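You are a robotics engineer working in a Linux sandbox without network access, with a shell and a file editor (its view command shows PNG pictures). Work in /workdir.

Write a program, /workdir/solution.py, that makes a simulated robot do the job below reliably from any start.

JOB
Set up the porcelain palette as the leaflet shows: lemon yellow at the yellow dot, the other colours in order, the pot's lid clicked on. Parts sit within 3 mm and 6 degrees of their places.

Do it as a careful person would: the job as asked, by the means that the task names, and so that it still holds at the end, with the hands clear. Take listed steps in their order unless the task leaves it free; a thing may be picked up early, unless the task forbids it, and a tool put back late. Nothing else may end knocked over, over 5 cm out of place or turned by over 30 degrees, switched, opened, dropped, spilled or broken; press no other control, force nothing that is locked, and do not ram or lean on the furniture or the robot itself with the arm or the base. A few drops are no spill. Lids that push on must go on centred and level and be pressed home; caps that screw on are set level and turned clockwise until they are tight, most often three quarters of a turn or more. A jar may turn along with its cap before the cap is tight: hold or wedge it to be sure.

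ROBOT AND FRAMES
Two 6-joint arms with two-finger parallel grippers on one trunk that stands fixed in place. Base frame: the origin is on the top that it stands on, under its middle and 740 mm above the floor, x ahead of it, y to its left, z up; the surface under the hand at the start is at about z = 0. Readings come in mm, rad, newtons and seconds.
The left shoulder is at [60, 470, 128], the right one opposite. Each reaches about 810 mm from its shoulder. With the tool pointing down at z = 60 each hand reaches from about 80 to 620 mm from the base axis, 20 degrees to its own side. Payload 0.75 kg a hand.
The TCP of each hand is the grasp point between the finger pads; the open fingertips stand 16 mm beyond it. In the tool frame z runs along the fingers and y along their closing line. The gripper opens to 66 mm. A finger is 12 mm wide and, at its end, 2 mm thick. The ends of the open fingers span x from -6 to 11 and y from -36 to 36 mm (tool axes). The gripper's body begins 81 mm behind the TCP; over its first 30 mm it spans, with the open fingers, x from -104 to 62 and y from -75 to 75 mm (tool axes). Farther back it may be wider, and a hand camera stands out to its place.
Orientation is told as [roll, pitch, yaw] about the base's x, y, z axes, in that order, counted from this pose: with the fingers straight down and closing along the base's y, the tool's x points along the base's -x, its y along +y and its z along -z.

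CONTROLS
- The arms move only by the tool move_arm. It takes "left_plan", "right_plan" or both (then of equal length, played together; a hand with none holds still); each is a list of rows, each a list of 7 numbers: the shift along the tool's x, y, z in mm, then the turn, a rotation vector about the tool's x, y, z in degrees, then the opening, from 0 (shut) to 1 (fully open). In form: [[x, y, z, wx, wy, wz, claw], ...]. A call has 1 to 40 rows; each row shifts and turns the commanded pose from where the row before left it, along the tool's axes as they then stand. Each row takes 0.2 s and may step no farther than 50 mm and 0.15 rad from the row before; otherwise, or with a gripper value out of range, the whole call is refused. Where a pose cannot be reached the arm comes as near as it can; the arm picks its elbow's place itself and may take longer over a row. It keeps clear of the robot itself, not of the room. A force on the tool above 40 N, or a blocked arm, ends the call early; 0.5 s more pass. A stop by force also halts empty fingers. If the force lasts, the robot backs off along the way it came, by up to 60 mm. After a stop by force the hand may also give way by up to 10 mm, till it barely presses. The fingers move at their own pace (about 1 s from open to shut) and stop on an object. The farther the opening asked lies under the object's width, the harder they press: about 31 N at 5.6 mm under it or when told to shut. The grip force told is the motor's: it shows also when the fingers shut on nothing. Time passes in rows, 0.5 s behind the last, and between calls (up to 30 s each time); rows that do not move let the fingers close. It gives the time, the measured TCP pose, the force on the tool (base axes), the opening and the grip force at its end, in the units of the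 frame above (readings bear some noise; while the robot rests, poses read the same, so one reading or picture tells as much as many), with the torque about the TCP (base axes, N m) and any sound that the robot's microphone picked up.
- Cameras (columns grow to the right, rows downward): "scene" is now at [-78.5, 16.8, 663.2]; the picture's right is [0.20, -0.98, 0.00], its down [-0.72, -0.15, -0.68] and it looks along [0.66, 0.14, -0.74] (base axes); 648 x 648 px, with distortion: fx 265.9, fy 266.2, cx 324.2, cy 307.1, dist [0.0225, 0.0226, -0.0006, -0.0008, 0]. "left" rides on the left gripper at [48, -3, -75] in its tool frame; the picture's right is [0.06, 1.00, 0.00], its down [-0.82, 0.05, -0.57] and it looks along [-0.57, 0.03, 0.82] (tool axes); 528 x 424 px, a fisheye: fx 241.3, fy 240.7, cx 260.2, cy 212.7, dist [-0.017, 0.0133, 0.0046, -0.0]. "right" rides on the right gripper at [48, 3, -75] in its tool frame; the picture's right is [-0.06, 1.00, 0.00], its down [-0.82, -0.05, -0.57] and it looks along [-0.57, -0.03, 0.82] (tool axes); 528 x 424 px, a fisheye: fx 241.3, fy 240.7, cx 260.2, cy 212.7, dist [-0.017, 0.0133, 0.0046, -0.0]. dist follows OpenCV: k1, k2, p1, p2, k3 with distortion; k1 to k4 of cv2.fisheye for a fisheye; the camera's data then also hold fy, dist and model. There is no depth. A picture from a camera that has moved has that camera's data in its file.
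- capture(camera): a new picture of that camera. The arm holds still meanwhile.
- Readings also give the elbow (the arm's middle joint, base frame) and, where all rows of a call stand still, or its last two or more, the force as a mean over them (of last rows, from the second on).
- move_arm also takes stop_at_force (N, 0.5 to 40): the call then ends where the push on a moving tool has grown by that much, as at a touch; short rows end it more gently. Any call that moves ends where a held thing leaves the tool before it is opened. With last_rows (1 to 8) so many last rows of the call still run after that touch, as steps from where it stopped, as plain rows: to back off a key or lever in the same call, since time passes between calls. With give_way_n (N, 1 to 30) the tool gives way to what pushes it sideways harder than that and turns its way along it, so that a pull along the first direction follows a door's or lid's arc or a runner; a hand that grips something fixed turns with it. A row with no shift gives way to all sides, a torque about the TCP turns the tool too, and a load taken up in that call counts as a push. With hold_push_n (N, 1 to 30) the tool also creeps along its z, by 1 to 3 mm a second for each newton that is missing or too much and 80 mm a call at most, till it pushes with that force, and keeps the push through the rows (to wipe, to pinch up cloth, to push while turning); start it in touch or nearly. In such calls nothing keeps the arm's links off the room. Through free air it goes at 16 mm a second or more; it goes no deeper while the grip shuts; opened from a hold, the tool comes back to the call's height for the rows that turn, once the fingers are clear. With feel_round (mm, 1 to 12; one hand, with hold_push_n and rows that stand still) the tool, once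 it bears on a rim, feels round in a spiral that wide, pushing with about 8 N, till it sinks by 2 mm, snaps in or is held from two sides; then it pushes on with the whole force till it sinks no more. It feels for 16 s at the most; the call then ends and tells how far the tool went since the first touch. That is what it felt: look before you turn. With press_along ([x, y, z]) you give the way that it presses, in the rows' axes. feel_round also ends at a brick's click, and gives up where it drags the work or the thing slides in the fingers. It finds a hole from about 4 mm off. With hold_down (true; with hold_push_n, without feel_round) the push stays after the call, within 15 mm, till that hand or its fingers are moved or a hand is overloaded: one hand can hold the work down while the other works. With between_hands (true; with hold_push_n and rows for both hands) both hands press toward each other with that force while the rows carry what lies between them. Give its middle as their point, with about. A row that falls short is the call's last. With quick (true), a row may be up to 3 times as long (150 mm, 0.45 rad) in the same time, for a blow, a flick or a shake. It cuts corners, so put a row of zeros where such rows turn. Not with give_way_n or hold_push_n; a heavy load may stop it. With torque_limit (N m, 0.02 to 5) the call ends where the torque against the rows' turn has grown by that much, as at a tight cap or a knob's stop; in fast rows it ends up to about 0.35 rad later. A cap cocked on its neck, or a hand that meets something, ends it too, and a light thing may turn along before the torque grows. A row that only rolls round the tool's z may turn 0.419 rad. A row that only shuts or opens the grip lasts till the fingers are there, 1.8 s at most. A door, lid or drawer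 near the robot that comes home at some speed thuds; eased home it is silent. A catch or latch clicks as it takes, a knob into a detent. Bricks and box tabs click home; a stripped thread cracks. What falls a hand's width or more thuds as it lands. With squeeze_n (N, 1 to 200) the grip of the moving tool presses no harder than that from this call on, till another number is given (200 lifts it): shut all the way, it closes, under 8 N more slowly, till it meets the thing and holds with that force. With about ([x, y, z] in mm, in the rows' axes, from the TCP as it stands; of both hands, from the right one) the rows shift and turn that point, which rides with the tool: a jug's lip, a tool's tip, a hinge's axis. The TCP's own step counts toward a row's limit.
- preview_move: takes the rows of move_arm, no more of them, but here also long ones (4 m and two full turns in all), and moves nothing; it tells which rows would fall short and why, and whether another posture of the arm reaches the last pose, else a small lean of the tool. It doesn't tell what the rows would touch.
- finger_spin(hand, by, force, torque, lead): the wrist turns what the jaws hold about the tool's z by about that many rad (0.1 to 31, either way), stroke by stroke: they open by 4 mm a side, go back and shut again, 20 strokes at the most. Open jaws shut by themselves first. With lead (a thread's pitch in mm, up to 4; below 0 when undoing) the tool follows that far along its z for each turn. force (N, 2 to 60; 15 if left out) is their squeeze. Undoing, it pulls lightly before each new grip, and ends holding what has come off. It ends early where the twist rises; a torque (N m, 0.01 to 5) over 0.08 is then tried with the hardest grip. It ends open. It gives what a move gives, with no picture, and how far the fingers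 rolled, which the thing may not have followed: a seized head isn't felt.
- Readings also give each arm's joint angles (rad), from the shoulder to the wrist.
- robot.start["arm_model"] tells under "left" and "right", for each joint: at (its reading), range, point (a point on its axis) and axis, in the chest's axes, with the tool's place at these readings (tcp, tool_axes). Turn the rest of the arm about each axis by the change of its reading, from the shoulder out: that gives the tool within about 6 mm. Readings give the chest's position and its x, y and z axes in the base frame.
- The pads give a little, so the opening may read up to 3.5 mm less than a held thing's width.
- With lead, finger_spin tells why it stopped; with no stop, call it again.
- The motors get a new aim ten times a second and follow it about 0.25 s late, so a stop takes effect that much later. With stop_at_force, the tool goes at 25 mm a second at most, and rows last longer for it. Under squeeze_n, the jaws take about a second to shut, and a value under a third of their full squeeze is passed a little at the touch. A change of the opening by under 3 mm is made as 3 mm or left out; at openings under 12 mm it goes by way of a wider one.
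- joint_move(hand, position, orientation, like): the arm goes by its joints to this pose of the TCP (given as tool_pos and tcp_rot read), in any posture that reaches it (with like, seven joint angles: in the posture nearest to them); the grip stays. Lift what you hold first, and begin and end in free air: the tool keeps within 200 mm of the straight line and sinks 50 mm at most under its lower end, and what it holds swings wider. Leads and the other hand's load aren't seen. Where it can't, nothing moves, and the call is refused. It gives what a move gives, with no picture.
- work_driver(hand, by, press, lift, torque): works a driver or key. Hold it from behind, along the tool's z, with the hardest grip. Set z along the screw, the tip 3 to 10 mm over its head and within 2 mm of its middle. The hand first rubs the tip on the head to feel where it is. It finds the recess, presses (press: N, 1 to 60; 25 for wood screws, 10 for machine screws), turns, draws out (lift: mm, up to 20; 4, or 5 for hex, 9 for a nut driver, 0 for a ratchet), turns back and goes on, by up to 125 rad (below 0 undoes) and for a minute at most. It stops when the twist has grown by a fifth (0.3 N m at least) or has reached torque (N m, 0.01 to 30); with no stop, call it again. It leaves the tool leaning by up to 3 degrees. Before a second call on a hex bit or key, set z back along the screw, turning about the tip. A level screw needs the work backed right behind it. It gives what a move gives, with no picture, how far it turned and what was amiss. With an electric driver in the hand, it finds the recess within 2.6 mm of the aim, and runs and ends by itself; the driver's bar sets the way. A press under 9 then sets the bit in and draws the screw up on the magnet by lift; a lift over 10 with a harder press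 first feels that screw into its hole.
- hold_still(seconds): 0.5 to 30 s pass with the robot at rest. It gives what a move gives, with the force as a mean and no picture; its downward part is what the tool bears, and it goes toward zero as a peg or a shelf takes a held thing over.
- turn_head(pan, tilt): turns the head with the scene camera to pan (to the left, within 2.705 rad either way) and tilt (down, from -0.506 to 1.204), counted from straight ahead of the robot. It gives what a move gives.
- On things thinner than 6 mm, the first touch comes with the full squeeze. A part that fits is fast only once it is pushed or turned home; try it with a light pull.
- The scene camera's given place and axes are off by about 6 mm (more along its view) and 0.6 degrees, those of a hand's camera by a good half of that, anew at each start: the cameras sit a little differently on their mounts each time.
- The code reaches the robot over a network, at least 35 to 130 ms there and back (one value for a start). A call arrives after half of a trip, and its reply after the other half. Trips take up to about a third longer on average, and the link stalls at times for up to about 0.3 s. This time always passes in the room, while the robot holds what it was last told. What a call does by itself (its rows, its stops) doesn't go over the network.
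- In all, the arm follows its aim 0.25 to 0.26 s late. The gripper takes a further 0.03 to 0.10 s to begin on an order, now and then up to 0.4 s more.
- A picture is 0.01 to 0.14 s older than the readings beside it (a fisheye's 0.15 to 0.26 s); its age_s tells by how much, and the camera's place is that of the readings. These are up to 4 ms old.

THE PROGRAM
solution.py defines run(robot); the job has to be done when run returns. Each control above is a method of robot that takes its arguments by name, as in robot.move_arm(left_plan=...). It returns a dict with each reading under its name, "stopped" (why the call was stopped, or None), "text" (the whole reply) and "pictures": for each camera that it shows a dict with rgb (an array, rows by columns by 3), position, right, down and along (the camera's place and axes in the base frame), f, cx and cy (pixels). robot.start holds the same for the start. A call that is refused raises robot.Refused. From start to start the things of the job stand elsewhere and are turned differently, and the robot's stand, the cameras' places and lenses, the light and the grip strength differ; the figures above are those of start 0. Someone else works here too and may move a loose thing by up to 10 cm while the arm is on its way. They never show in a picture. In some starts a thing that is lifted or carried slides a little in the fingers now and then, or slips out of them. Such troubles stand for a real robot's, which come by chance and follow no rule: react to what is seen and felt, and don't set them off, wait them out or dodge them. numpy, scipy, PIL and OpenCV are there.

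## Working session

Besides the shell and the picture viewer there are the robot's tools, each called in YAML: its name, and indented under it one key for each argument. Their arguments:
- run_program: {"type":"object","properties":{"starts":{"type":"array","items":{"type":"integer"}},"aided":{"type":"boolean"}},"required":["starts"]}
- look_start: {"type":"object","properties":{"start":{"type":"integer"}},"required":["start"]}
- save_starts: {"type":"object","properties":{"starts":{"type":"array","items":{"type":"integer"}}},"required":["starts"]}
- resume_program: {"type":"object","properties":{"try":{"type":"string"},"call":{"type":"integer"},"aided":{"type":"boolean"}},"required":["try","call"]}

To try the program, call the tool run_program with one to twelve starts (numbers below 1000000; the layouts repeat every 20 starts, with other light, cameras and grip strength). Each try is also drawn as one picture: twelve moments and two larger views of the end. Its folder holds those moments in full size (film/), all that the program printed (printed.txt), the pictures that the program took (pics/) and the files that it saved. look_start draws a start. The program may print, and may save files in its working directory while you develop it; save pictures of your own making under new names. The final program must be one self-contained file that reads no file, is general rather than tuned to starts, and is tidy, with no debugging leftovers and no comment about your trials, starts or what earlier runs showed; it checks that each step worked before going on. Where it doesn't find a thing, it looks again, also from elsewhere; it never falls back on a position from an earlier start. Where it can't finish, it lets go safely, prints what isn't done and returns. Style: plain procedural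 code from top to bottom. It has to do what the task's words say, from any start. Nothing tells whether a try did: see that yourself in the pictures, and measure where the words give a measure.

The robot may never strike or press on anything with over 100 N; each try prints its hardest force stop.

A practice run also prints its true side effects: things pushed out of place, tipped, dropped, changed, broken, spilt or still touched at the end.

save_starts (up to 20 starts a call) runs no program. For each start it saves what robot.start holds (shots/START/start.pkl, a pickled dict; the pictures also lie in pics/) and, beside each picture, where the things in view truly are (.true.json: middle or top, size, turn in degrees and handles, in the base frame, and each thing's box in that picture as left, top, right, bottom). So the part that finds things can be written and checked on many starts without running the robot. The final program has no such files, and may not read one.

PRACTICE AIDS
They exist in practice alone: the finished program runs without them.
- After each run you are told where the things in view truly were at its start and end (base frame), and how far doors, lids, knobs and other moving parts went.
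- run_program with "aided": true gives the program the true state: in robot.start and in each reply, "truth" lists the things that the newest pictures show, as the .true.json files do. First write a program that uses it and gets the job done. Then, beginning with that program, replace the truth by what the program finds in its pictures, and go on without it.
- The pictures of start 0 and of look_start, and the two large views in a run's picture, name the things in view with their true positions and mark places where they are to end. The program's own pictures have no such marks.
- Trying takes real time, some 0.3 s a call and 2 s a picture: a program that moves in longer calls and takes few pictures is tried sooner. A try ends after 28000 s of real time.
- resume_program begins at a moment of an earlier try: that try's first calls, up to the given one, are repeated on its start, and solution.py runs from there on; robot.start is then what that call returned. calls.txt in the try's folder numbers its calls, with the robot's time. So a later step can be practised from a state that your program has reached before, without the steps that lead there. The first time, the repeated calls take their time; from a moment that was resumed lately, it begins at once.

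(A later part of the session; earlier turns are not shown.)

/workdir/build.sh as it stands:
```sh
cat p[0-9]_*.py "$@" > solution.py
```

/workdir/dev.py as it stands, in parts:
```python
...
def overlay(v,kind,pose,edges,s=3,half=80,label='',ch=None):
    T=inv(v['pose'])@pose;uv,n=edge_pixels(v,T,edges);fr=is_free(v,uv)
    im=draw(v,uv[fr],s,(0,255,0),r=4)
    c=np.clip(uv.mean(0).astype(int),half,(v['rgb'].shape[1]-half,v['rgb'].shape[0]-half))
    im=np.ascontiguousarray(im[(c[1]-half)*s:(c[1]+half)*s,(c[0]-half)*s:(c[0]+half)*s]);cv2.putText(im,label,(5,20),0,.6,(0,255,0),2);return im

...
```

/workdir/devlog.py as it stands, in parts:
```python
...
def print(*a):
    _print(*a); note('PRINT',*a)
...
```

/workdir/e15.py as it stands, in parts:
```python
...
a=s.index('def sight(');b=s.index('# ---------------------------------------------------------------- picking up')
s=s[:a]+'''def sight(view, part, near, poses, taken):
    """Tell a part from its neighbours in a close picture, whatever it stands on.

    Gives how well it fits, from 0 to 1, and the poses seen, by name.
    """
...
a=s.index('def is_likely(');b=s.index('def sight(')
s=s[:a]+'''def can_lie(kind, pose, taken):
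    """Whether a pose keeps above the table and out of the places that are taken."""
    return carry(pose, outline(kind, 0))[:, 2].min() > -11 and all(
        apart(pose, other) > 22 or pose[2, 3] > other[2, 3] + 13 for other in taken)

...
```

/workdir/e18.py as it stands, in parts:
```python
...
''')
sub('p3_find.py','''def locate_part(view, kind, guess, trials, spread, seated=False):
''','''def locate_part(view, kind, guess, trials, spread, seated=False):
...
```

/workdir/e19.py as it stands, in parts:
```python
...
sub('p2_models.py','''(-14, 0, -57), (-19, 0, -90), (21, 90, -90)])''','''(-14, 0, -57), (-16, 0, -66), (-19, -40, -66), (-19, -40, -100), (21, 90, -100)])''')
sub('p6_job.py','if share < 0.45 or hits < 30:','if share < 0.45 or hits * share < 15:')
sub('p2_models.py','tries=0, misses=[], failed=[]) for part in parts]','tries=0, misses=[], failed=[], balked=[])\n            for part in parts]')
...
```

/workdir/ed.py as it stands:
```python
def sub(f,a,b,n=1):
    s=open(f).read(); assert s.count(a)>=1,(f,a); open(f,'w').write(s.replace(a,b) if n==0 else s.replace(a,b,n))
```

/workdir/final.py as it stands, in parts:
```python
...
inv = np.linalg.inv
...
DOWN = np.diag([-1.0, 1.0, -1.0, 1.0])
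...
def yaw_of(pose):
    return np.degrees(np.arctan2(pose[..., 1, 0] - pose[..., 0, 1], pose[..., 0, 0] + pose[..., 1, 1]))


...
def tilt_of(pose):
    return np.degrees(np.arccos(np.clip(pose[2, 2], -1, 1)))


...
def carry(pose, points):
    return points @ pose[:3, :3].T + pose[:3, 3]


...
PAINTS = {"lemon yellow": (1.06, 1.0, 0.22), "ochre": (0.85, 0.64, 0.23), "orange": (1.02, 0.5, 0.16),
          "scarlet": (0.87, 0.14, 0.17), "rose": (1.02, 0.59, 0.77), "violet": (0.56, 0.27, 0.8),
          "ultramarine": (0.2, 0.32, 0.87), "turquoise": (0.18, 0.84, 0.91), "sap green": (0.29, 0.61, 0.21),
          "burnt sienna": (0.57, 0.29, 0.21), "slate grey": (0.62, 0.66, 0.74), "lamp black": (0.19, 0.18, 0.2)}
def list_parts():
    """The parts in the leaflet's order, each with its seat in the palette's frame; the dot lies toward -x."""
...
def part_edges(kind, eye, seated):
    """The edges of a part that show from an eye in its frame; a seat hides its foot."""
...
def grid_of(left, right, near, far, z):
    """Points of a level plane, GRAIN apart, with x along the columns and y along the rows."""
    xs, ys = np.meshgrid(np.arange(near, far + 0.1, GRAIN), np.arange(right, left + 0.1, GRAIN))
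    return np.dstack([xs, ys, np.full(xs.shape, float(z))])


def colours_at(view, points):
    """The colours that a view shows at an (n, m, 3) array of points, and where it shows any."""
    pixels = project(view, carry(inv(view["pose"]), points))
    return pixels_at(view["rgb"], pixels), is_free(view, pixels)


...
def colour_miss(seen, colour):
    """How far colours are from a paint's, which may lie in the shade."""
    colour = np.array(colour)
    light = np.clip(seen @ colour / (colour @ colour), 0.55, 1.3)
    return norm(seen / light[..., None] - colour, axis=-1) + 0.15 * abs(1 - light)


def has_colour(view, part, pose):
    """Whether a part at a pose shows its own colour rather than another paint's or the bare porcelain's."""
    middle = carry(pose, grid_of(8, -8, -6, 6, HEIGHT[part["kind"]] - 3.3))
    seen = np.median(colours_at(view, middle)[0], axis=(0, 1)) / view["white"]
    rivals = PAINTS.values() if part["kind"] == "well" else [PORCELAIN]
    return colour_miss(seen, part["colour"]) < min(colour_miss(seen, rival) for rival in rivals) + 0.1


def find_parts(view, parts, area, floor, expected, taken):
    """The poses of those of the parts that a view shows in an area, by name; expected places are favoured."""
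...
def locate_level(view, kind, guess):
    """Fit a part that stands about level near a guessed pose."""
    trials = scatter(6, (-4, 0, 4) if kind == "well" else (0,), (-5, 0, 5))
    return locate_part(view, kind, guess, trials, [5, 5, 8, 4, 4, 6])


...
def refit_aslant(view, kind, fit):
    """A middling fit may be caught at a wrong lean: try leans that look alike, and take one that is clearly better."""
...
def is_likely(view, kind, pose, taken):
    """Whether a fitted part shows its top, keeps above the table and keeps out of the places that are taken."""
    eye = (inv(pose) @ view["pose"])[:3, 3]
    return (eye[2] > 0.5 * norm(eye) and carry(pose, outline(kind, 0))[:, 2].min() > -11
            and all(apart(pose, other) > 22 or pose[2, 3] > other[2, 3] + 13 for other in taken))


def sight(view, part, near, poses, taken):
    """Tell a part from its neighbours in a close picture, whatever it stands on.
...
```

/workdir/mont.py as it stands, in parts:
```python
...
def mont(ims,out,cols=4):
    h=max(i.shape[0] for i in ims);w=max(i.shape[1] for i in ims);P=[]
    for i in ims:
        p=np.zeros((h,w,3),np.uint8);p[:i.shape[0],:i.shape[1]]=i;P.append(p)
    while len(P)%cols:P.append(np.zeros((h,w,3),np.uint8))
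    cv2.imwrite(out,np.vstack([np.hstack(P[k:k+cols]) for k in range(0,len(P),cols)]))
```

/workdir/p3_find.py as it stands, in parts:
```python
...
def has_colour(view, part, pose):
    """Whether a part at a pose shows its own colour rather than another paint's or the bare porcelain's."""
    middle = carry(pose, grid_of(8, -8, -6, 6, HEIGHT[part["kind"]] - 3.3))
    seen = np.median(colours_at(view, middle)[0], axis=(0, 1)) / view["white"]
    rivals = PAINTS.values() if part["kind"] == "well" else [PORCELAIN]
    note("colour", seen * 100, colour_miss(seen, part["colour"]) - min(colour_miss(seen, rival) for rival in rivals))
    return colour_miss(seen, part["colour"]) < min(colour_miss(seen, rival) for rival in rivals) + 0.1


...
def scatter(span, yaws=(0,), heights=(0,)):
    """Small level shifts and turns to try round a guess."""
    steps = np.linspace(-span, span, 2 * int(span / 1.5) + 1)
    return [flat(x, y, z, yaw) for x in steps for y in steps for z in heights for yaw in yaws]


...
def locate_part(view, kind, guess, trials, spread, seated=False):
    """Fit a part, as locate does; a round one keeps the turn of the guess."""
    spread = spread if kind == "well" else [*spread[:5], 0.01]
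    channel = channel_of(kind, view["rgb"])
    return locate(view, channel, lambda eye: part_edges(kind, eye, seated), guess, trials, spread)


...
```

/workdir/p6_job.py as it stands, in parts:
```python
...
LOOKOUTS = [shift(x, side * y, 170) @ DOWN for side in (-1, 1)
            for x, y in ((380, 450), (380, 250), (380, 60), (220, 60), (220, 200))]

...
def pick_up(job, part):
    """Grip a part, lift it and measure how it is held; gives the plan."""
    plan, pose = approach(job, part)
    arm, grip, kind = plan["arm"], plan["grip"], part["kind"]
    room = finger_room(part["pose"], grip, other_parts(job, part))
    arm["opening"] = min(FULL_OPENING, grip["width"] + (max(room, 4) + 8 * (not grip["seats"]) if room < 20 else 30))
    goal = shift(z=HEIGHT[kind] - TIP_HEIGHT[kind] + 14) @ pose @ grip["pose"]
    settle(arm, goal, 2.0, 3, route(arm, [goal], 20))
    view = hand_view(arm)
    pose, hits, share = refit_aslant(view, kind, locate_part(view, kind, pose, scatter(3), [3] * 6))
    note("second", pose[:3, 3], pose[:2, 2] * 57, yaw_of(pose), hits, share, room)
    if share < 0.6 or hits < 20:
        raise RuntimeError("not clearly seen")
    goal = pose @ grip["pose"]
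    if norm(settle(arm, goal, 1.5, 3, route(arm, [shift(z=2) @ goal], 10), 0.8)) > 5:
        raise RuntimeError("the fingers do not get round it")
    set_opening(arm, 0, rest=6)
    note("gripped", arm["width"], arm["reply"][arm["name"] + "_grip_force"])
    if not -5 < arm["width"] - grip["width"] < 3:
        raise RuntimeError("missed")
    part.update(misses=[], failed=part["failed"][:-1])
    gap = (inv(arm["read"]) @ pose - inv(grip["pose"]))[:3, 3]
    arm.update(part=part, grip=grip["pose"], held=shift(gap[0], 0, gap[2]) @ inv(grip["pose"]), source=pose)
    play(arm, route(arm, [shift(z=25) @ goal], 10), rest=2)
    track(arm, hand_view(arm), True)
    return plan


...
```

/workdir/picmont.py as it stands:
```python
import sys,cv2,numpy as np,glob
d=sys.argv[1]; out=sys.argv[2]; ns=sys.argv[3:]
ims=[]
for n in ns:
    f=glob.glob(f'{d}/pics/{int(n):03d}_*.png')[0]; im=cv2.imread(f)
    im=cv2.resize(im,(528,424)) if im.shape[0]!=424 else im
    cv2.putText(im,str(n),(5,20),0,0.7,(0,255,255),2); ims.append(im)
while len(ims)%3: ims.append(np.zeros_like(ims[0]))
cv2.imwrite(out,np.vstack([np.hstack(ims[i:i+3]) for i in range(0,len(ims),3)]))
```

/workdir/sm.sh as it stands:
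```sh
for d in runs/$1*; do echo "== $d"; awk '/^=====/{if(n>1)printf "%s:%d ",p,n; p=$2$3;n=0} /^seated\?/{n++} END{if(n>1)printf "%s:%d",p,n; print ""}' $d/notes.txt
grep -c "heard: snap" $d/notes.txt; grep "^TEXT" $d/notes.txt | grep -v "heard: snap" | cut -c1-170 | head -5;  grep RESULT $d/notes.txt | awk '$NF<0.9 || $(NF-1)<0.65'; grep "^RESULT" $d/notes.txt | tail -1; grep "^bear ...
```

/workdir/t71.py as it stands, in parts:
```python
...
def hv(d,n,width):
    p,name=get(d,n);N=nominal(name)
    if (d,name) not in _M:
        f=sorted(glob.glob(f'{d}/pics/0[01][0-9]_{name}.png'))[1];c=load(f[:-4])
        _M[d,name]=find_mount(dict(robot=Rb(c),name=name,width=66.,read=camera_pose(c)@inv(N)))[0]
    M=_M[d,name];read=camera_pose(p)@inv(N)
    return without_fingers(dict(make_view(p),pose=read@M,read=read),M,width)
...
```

View /workdir/m48.png

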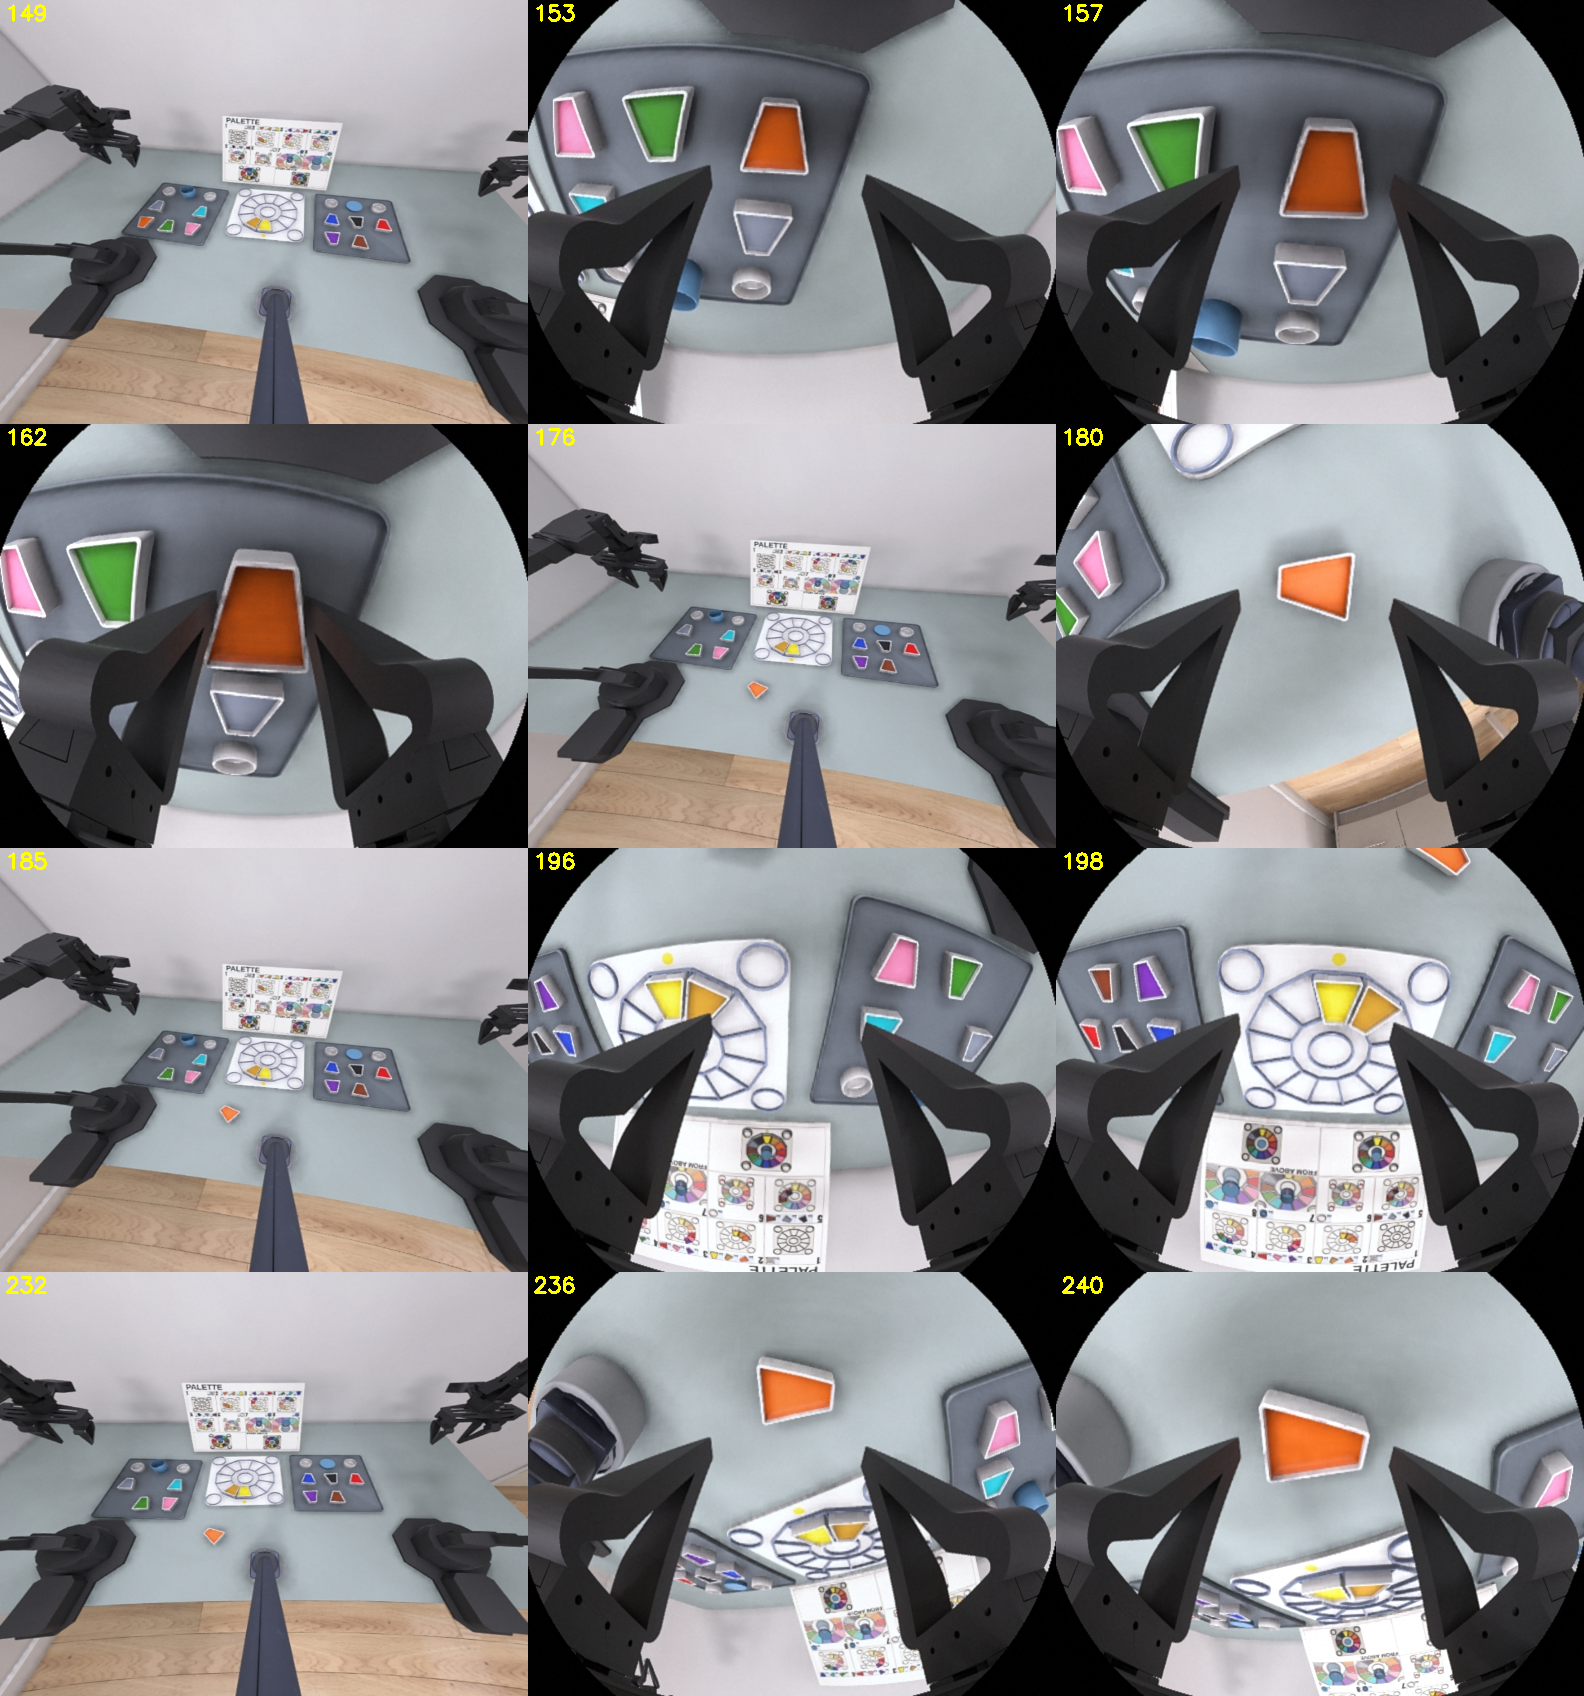

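```bash
cd /workdir && cat > t76.py <<'E'
from t71 import *
d='runs/035_start48';part=list_parts()[2];ims=[]
for n in (180,236,240,257,261,265):
    v=hv(d,n,66.);print(n,v['read'][:3,3],yaw_of(v['read']@DOWN),tilt_of(v['read']@DOWN),v['white'])
    x,y=v['read'][:2,3]
    f=find_parts(v,[part],(y+150,y-150,x-150,x+150),0,{},[])
    if not f: print('none');continue
    g=f['orange'];p,h,s=locate_level(v,'well',g);p2=refit_aslant(v,'well',(p,h,s))
    mid=carry(p,grid_of(8,-8,-6,6,16.7));seen=np.median(colours_at(v,mid)[0],axis=(0,1))/v['white']
    print('  ',g[:3,3],p[:3,3],tilt_of(p),h,s,p2[2],has_colour(v,part,p),is_likely(v,'well',p,[]),seen,{k:round(float(colour_miss(seen,c)),2) for k,c in PAINTS.items() if colour_miss(seen,c)<.4})
    print('   sight',sight(v,part,[part],{'orange':g},[])[0])
    ims.append(overlay(v,'well',p,part_edges('well',(inv(p)@v['pose'])[:3,3],False),label=str(n)))
mont(ims,'v/a.png',3)
E
python t76.py; python picmont.py runs/035_start48 m48.png 244 247 255 257 261 265
```

```text
180 [103.47 169.88  93.32] 149.93454246024103 9.819454430849241 [234.45 210.09 215.11]
   [103.47 169.88   0.  ] [103.02 169.8   -1.61] 3.0961134594698114 112 1.0 1.0 False True [1.08 0.71 0.42] {'lemon yellow': 0.37, 'ochre': 0.16, 'orange': 0.27}
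   sight 0.9196428571428571
236 [ 96.33 169.46 101.17] -35.992861639484794 10.46613461265369 [242.78 240.33 243.34]
   [100.33 171.46   0.  ] [101.32 171.97  -3.01] 4.63293835968653 100 0.8928571428571429 0.8928571428571429 True True [1.   0.53 0.25] {'ochre': 0.18, 'orange': 0.09, 'scarlet': 0.33, 'burnt sienna': 0.28}
   sight 0.8928571428571429
240 [104.1  169.48  46.77] -31.4769121425022 5.625936950729837 [248.85 244.44 246.46]
   [106.1  167.48   0.  ] [106.11 167.75  -0.52] 4.607702772148622 99 0.8839285714285714 0.8839285714285714 True True [0.99 0.48 0.16] {'ochre': 0.23, 'orange': 0.02, 'scarlet': 0.29, 'burnt sienna': 0.27}
   sight 0.8839285714285714
257 [220.3   62.46 174.42] 0.18427262329725327 0.6381781173266635 [254.25 254.32 254.69]
   [270.3  120.46   0.  ] [268.77 120.14   2.48] 2.617111727685114 85 0.8415841584158416 0.8415841584158416 False True [0.92 0.69 0.26] {'lemon yellow': 0.22, 'ochre': 0.02, 'orange': 0.24, 'burnt sienna': 0.32}
   sight 0.0
261 [ 92.87 178.21  87.22] -35.90389955455499 10.0834121689363 [254.58 254.29 254.47]
   [ 98.87 164.21   0.  ] [ 96.85 165.68   2.5 ] 4.7177904467489125 100 0.8928571428571429 0.8928571428571429 True True [1.   0.56 0.24] {'ochre': 0.15, 'orange': 0.1, 'scarlet': 0.36, 'burnt sienna': 0.29}
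   sight 0.8928571428571429
265 [100.55 162.68  51.89] -31.50073423376918 4.3550085900726625 [250.68 246.05 247.79]
   [102.55 162.68   0.  ] [101.8  163.86   2.47] 4.798283795981424 99 0.8839285714285714 0.8839285714285714 True True [1.   0.47 0.14] {'ochre': 0.25, 'orange': 0.03, 'scarlet': 0.29, 'burnt sienna': 0.28}
   sight 0.8839285714285714
```

View /workdir/v/a.png

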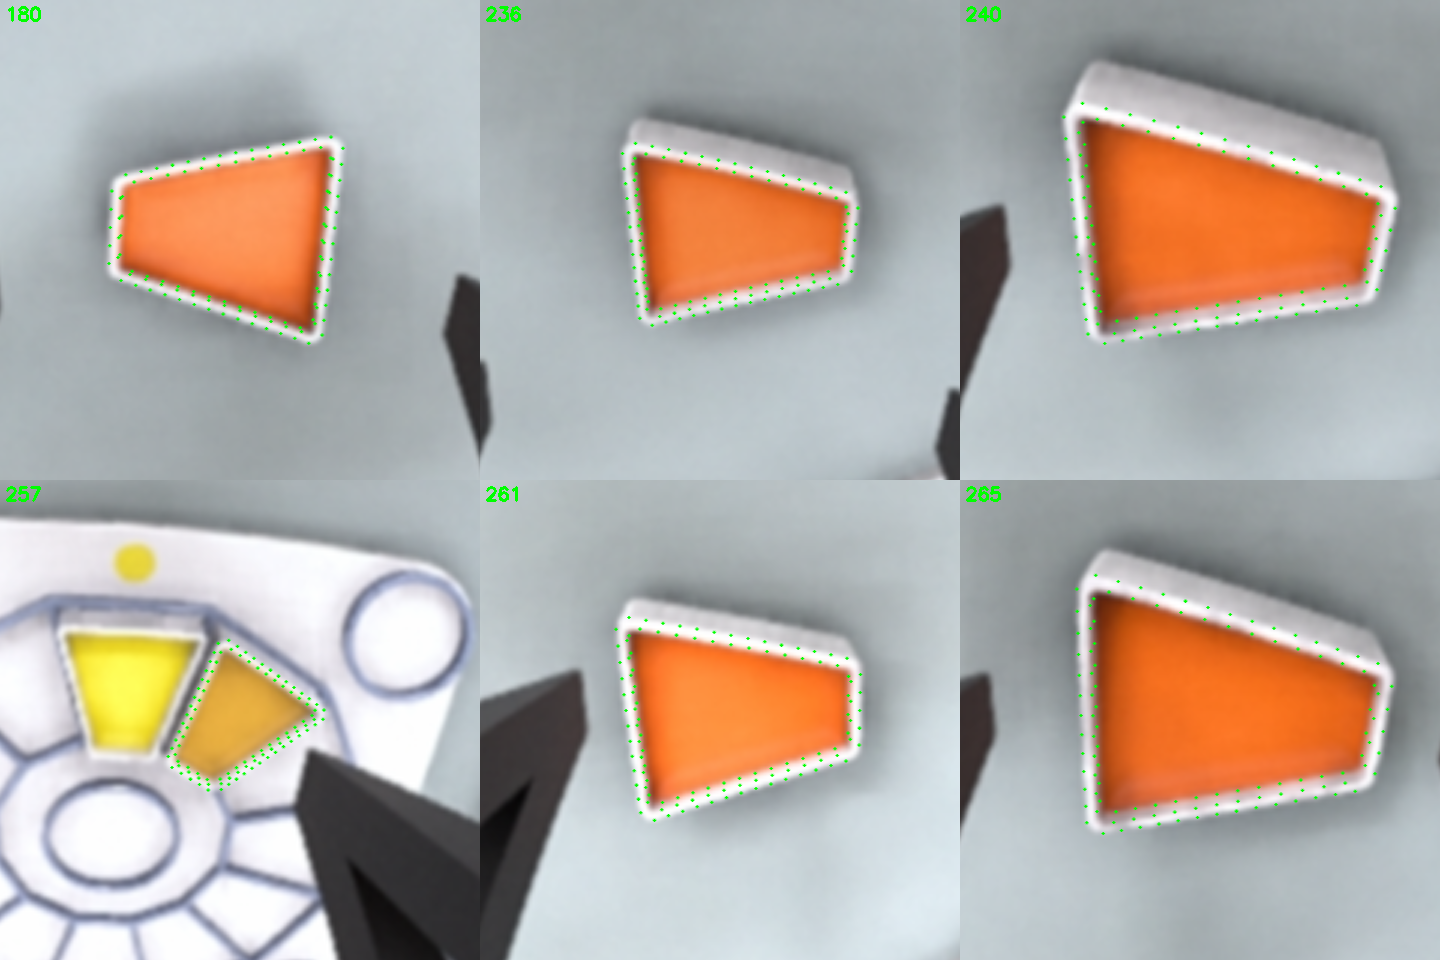

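```bash
cd /workdir && cat > e20.py <<'E'
from ed import sub
sub('p3_find.py','for rival in rivals) + 0.1','for rival in rivals) + 0.16')
sub('p6_job.py','locate_part(view, kind, pose, scatter(3), [3] * 6))','locate_part(view, kind, pose, scatter(7.5), [3] * 6))')
sub('p6_job.py','((380, 450), (380, 250), (380, 60), (220, 60), (220, 200))]','((380, 450), (380, 250), (380, 60), (220, 60), (220, 200), (130, 130))]')
E
python e20.py && grep -n "rivals) +\|scatter(7.5)\|130, 130" p?_*.py | cut -c1-170 && sh build.sh devlog.py
```

```text
p3_find.py:72:    return colour_miss(seen, part["colour"]) < min(colour_miss(seen, rival) for rival in rivals) + 0.16
p6_job.py:7:            for x, y in ((380, 450), (380, 250), (380, 60), (220, 60), (220, 200), (130, 130))]
p6_job.py:172:    pose, hits, share = refit_aslant(view, kind, locate_part(view, kind, pose, scatter(7.5), [3] * 6))
```

run_program:
  starts: [50]

```text
start 50: the program ran to its end; ended at 1943 s after 896 calls; force stops 0; side effects: none; picture: runs/036_start50/film.png
truly, at the start (base frame, mm): porcelain palette middle [329.0, 92.0, 7.0], turned -92.0 degrees; lemon yellow paint well middle [335.0, 399.0, 14.0], turned -97.0 degrees; ochre paint well middle [241.0, -302.0, 14.0], turned -88.0 degrees; orange paint well middle [250.0, 484.0, 14.0], turned -87.0 degrees; scarlet paint well middle [329.0, -300.0, 14.0], turned 87.0 degrees; rose paint well middle [245.0, 320.0, 14.0], turned -92.0 degrees; violet paint well middle [237.0, -138.0, 14.0], turned -83.0 degrees; ultramarine paint well middle [325.0, -136.0, 14.0], turned 87.0 degrees; turquoise paint well middle [333.0, 317.0, 14.0], turned 88.0 degrees; sap green paint well middle [247.0, 402.0, 14.0], turned 93.0 degrees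; burnt sienna paint well middle [239.0, -220.0, 14.0], turned 87.0 degrees; slate grey paint well middle [338.0, 481.0, 14.0], turned 88.0 degrees; lamp black paint well middle [327.0, -218.0, 14.0], turned -83.0 degrees; small mixing cup middle [426.0, 478.0, 14.0], turned -92.0 degrees; small mixing cup middle [420.0, 314.0, 14.0], turned -92.0 degrees; small mixing cup middle [413.0, -133.0, 14.0], turned -88.0 degrees
truly, at the end (base frame, mm): porcelain palette middle [328.0, 93.0, 7.0], turned -92.0 degrees; lemon yellow paint well middle [253.0, 96.0, 18.0], turned 88.0 degrees; ochre paint well middle [264.0, 132.0, 18.0], turned 58.0 degrees; orange paint well middle [292.0, 159.0, 18.0], turned 28.0 degrees; scarlet paint well middle [330.0, 168.0, 18.0], turned -2.0 degrees; rose paint well middle [368.0, 157.0, 18.0], turned -32.0 degrees; violet paint well middle [394.0, 128.0, 18.0], turned -62.0 degrees; ultramarine paint well middle [403.0, 91.0, 18.0], turned -92.0 degrees; turquoise paint well middle [392.0, 53.0, 18.0], turned -121.0 degrees; sap green paint well middle [364.0, 27.0, 18.0], turned -151.0 degrees; burnt sienna paint well middle [326.0, 18.0, 18.0], turned 179.0 degrees; slate grey paint well middle [289.0, 30.0, 18.0], turned 148.0 degrees; lamp black paint well middle [262.0, 56.0, 18.0], turned 118.0 degrees; small mixing cup middle [432.0, 191.0, 18.0], turned 80.0 degrees; small mixing cup middle [230.0, 197.0, 18.0], turned -11.0 degrees; small mixing cup middle [224.0, -5.0, 18.0], turned 1.0 degrees
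ochre: not clearly seen
orange: does not go in
The palette is set up.
```

```bash
cd /workdir; sh sm.sh 036; awk '/^===== orange/{f++} f==2' runs/036_start50/notes.txt | grep -v "^#view\|^colour" | sed 's/\(settle \[[^]]*\] \[[^]]*\]\).*/\1/' | cut -c1-130 | head -150
```

```text
== runs/036_start50
orange:7 
1
RESULT lid [ 0.2  0.4 -1.3  0.3  0.6  0. ] 43 0.83 0.98
bear 17 0.00 [-1.1 -1.7  0.4] [2.55, -3.21, 16.62]
```

```bash
cd /workdir && grep -n "^=====" runs/036_start50/notes.txt | head -8; awk '/^===== orange/{f=1} /^===== scarlet/{f=0} f' runs/036_start50/notes.txt | grep -v "^#view\|^colour\|^held" | sed 's/\(settle \[[^]]*\] \[[^]]*\]\).*/\1/' | cut -c1-130 | head -170
```

```text
5:===== lemon yellow
48:===== ochre
135:===== orange
384:===== scarlet
454:===== rose
505:===== violet
561:===== ultramarine
632:===== turquoise
===== orange
survey [331.   94.6] -1.82 16 16 1.06
plan left 1.54 True (0, 10) [295.6 160.7] 28.18
found 3.76 {'orange': 1.01, 'sap green': 0.83, 'slate grey': 0.54}
first [251.9 495.2   5.8] [-0.5  1.7  2. ] [ 0.2 -2.1] -92.03 111 0.99
plan left 1.26 True (0, 10) [295.6 160.7] 28.18
settle [ 0.5 -0.9  0.5] [-0.8  2.6 -1.1  0.6 -1.  -1.2]
second [252.6 491.8   6.6] [-0.7 -4.4] -92.57 91 0.81 30.00
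settle [ 0.2 -1.   0. ] [-2.3  2.1 -0.4 -0.4 -1.5 -3.2]
gripped 49.00 32.70
settle [-0.9  0.3 -0.6] [-3.2  2.6 -2.1  0.5 -0.5 -4.2]
palette [ 0.6 -0.7  2.1  2.3 -2.3 -5.3] 352 0.81
settle [ 1.8  0.8 -1. ] [ 0.4 -0.3 -0.8  1.2  0.3 -1.4]
settle [-0.2 -0.8  0.6] [-0.1  0.4 -0.7  0.8  1.  -1.3]
palette [ 0.8 -0.7  0.8  0.  -0.1 -0.1] 320 0.79
off [-0.7  0.3 -0.1 -0.2  0.   0. ]
settle [0.7 0.5 0.3] [ 1.3  0.   0.2 -0.1 -0.5  1.4]
settle [ 0.6 -1.  -0. ] [ 1.1 -0.3  0.8 -0.2  1.1  2.9]
settle [0.2 0.1 1. ] [0.9 1.  0.6 0.6 1.1 1.2]
palette [-1.1 -0.7  0.1 -0.2  0.  -0.2] 284 0.78
off [ 1.6  0.   0.9  0.1 -0.3  0.4]
settle [-1.   0.1  0.3] [ 0.1  1.2  0.7  0.7 -0.7  0.2]
settle [ 0.5 -0.2  0.4] [ 0.1  1.5  1.   1.4 -0.3 -0. ]
palette [ 0.2  0.2  0.   0.1 -0.   0. ] 281 0.78
off [ 0.2 -0.5  0.3 -0.2 -0.1 -0. ]
bear 4 0 [-0.3 -1.8  3.8] [2.09, -2.85, 9.16]
height 8.02
bear 4 1.50 [-0.1 -2.   3.3] [-1.2, 0.23, 5.72]
height 7.52
bear 4 2.50 [-0.6 -2.4  2.3] [-1.32, 0.22, 5.28]
height 6.52
bear 4 3.50 [ 2.8 -0.8  2.7] [3.73, -2.92, 6.36]
height 6.92
bear 7 0 [-0.6  0.2  1.3] [5.21, -6.18, 8.69]
height 6.72
bear 7 0 [-0.4  0.1  1.5] [0.54, -0.23, 8.07]
height 6.72
bear 4 2 [-0.5  0.   1.7] [4.14, -3.85, 8.1]
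height 6.92
bear 7 0 [-0.1  0.   1.5] [-0.04, 0.01, 7.54]
height 6.92
palette [-0.6  0.1  0.1 -0.1  0.  -0.1] 291 0.79
seated? [ 3.3 -0.9  6.   1.2 -0.9  0.4]
settle [-0.3 -0.8 -2. ] [-0.5 -4.   3.  -0.8  0.1 -0.4]
settle [0.1 0.5 1.2] [-0.3 -2.3  2.5 -0.1 -0.5 -0.1]
settle [-0.3  0.2  1.1] [-0.2 -0.9  2.2 -0.3 -1.5  1.4]
palette [-0.  -0.3 -0.2  0.1 -0.  -0. ] 294 0.78
off [ 0.   0.6  1.3 -0.1  0.1 -0.1]
bear 4 0 [-0.5 -0.7  1.5] [2.91, -4.13, 2.37]
height 5.68
bear 4 1.50 [-0.5 -0.5  1.4] [2.56, -2.7, 5.0]
height 5.58
bear 4 2.50 [1.2 0.4 1.3] [6.12, -6.61, 6.43]
height 5.48
bear 4 3.50 [-0.7 -0.6  0.7] [0.55, -0.65, 3.82]
height 4.88
bear 7 0 [-0.1  0.   1.4] [4.73, -4.76, 9.98]
height 4.78
bear 7 0 [0.  0.  1.5] [0.56, -0.62, 8.75]
height 4.78
bear 4 2 [-0.1  0.   1.6] [0.45, 0.0, 4.74]
height 4.88
bear 7 0 [0.  0.  1.4] [1.85, -1.95, 7.29]
height 4.78
palette [-0.1 -0.1 -0.3 -0.1 -0.  -0. ] 288 0.78
seated? [-0.7 -0.2  5.1 -0.1  0.1  0.4]
settle [ 0.   0.  -1.6] [ 0.1 -2.8  2.4 -0.9 -1.   1.1]
palette [-0.2  0.3 -0.1  0.1  0.   0.1] 289 0.78
off [-0.1 -0.3 -1.5  0.1  0.1  0. ]
bear 4 0 [-0.4 -0.9  1.4] [3.64, -4.41, 4.69]
height 5.56
bear 4 1.50 [ 0.3 -0.5  1.5] [-0.34, 0.82, 2.49]
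height 5.66
bear 4 2.50 [ 0.4 -0.3  1.4] [3.38, -3.24, 3.21]
height 5.56
bear 4 3.50 [1.2 0.2 1.7] [3.24, -2.97, 1.28]
height 5.86
bear 7 0 [-0.1 -0.1  1.5] [-2.84, 2.35, 4.96]
height 5.86
bear 7 0 [-0.1 -0.1  1.5] [-0.74, 0.38, 5.24]
height 5.86
bear 4 2 [1.2 0.8 1.4] [0.27, -0.28, 0.77]
height 5.76
bear 7 0 [-0.1  0.   1.5] [2.73, -3.14, 7.57]
height 5.76
palette [-0.1 -0.   0.1 -0.  -0.  -0. ] 299 0.81
seated? [ 3.8 -0.2  5.6 -0.4 -0.2  0.4]
settle [ 0.1 -0.6 -0.4] [-0.4 -3.2  2.3 -1.   0.5 -1. ]
palette [ 0.5 -0.5  0.4  0.1 -0.  -0. ] 293 0.78
off [-0.3  0.  -0.8 -0.1  0.   0.3]
bear 4 0 [-0.9 -0.5  0.7] [0.16, -0.88, 4.35]
height 4.89
bear 4 1.50 [2.2 1.2 1.3] [6.2, -6.08, 4.11]
height 5.19
bear 4 2.50 [1.9 1.1 1. ] [4.04, -3.02, 3.31]
height 5.19
bear 4 3.50 [2.2 1.2 1. ] [7.6, -5.8, 6.41]
height 5.19
bear 7 0 [-0.1  0.1  1.4] [0.78, -1.88, 5.1]
height 5.09
bear 7 0 [0.  0.  1.5] [3.09, -3.38, 3.62]
height 5.09
bear 4 2 [0.8 0.4 1.6] [5.17, -4.94, 6.59]
height 5.19
bear 7 0 [-0.1  0.   1.5] [-0.96, 0.7, 5.38]
height 5.19
palette [-0.6  0.5 -0.4 -0.1 -0.   0. ] 298 0.80
seated? [ 2.8 -0.3  5.4 -0.3 -0.1  0.2]
settle [ 0.4 -0.7 -0.1] [-0.6 -4.   3.4 -0.9  0.8 -1.4]
settle [ 0.5 -0.3  0.3] [-0.2 -3.5  3.2 -1.4  2.2 -0.9]
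palette [0.4 0.1 0.2 0.1 0.  0. ] 300 0.80
off [-0.  -0.5  0.1 -0.4  0.   0. ]
bear 4 0 [-0.8 -1.8  1. ] [-0.65, -1.5, -0.45]
height 5.22
bear 4 1.50 [-0.7 -1.6  1. ] [-0.4, -0.95, -1.69]
height 5.22
bear 4 2.50 [ 1.2 -0.7  1.1] [-0.77, -0.14, -1.51]
height 5.32
bear 4 3.50 [ 1.2 -0.6  1.1] [3.52, -3.35, 2.52]
height 5.32
bear 7 0 [0.  0.  1.4] [-1.09, -0.46, 2.77]
height 5.22
bear 7 0 [0.  0.1 1.5] [3.19, -3.57, 5.4]
height 5.22
bear 4 2 [0.5 0.4 1.6] [6.4, -7.68, 1.34]
height 5.32
bear 7 0 [-0.2  0.   1.4] [6.26, -6.68, 10.12]
height 5.22
palette [-0.8  0.2 -0.1 -0.1  0.  -0. ] 291 0.80
seated? [ 2.2 -0.3  5.3 -0.2 -0.1  0.2]
settle [ 0.9  1.4 -1.3] [ 2.8 -3.1 -1.5 -1.3  8.5 -0.7]
settle [-1.8 -0.   1.5] [-0.1 -0.8 -0.4 -0.5  1.1 -2.3]
settle [-0.7  0.4  0.8] [-0.4  0.4 -0.9 -0.5 -0.3 -1.4]
settle [-0.5 -0.2 -0.7] [-1.3 -1.1  0.2  0.2 -1.8 -3.5]
palette [ 0.2  0.1 -0.   0.  -0.   0.1] 298 0.79
off [-0.8  0.1 -0.7  0.3  0.1  0. ]
bear 4 0 [-1.5 -0.5  0.8] [4.55, -4.95, 7.86]
height 4.97
bear 4 1.50 [-1.2 -0.2  1. ] [-0.24, -0.2, 6.47]
height 4.97
bear 4 2.50 [2.1 0.2 1.5] [6.23, -5.83, 4.89]
height 5.47
bear 4 3.50 [2.3 0.6 1. ] [5.77, -5.45, 5.29]
height 5.17
bear 7 0 [-0.1  0.   1.5] [2.37, -3.05, 6.89]
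height 5.17
bear 7 0 [-0.8  0.5  1.5] [-4.58, 3.91, 4.38]
height 5.17
bear 4 2 [1.3 0.4 1.6] [4.69, -4.42, 4.37]
height 5.27
bear 7 0 [-0.5  0.   1.4] [-4.25, 4.33, 4.99]
height 5.17
palette [-0.4  0.  -0.2 -0.   0.  -0. ] 302 0.81
seated? [ 3.7 -0.2  5.5  0.9 -1.2 -0.2]
PRINT orange: does not go in
settle [-0.1  0.6  0. ] [-0.8 -1.9  0.6  0.9 -2.9 -3.2]
survey [330.2  95.5] -1.74 16 16 1.06
plan left 1.51 True (180, -10) [294.7 161.6] 28.26
found 7.09 {'orange': 1.12, 'slate grey': 1.05}
first [255.8 497.    5.6] [-2.4  5.6 -1.5] [ 0. -3.] -91.96 98 0.88
plan left 0.48 True (180, -10) [294.7 161.6] 28.26
settle [-1.1 -0.9  0.6] [-3.3  1.9 -1.4  1.1 -3.3 -5.4]
second [256.7 492.1   6.1] [-0.5 -2.6] -92.78 99 0.88 28.64
settle [ 0.2 -0.2  1. ] [-4.4  3.5 -0.8  1.4 -5.3 -6.6]
gripped 49.00 33.30
settle [ 2.6  0.5 -1.2] [ 0.9  1.  -0.9 -0.5  0.2 -2.4]
palette [ 2.3  0.4  0.3  2.4 -2.6 -5.3] 325 0.80
settle [-0.8  0.7 -0.4] [ 0.1  0.6 -0.9  0.8 -1.8 -1.8]
palette [ 0.3 -1.3  1.3 -0.  -0.1 -0.2] 277 0.81
off [-0.1  2.3 -1.7  0.3  0.  -0.1]
```

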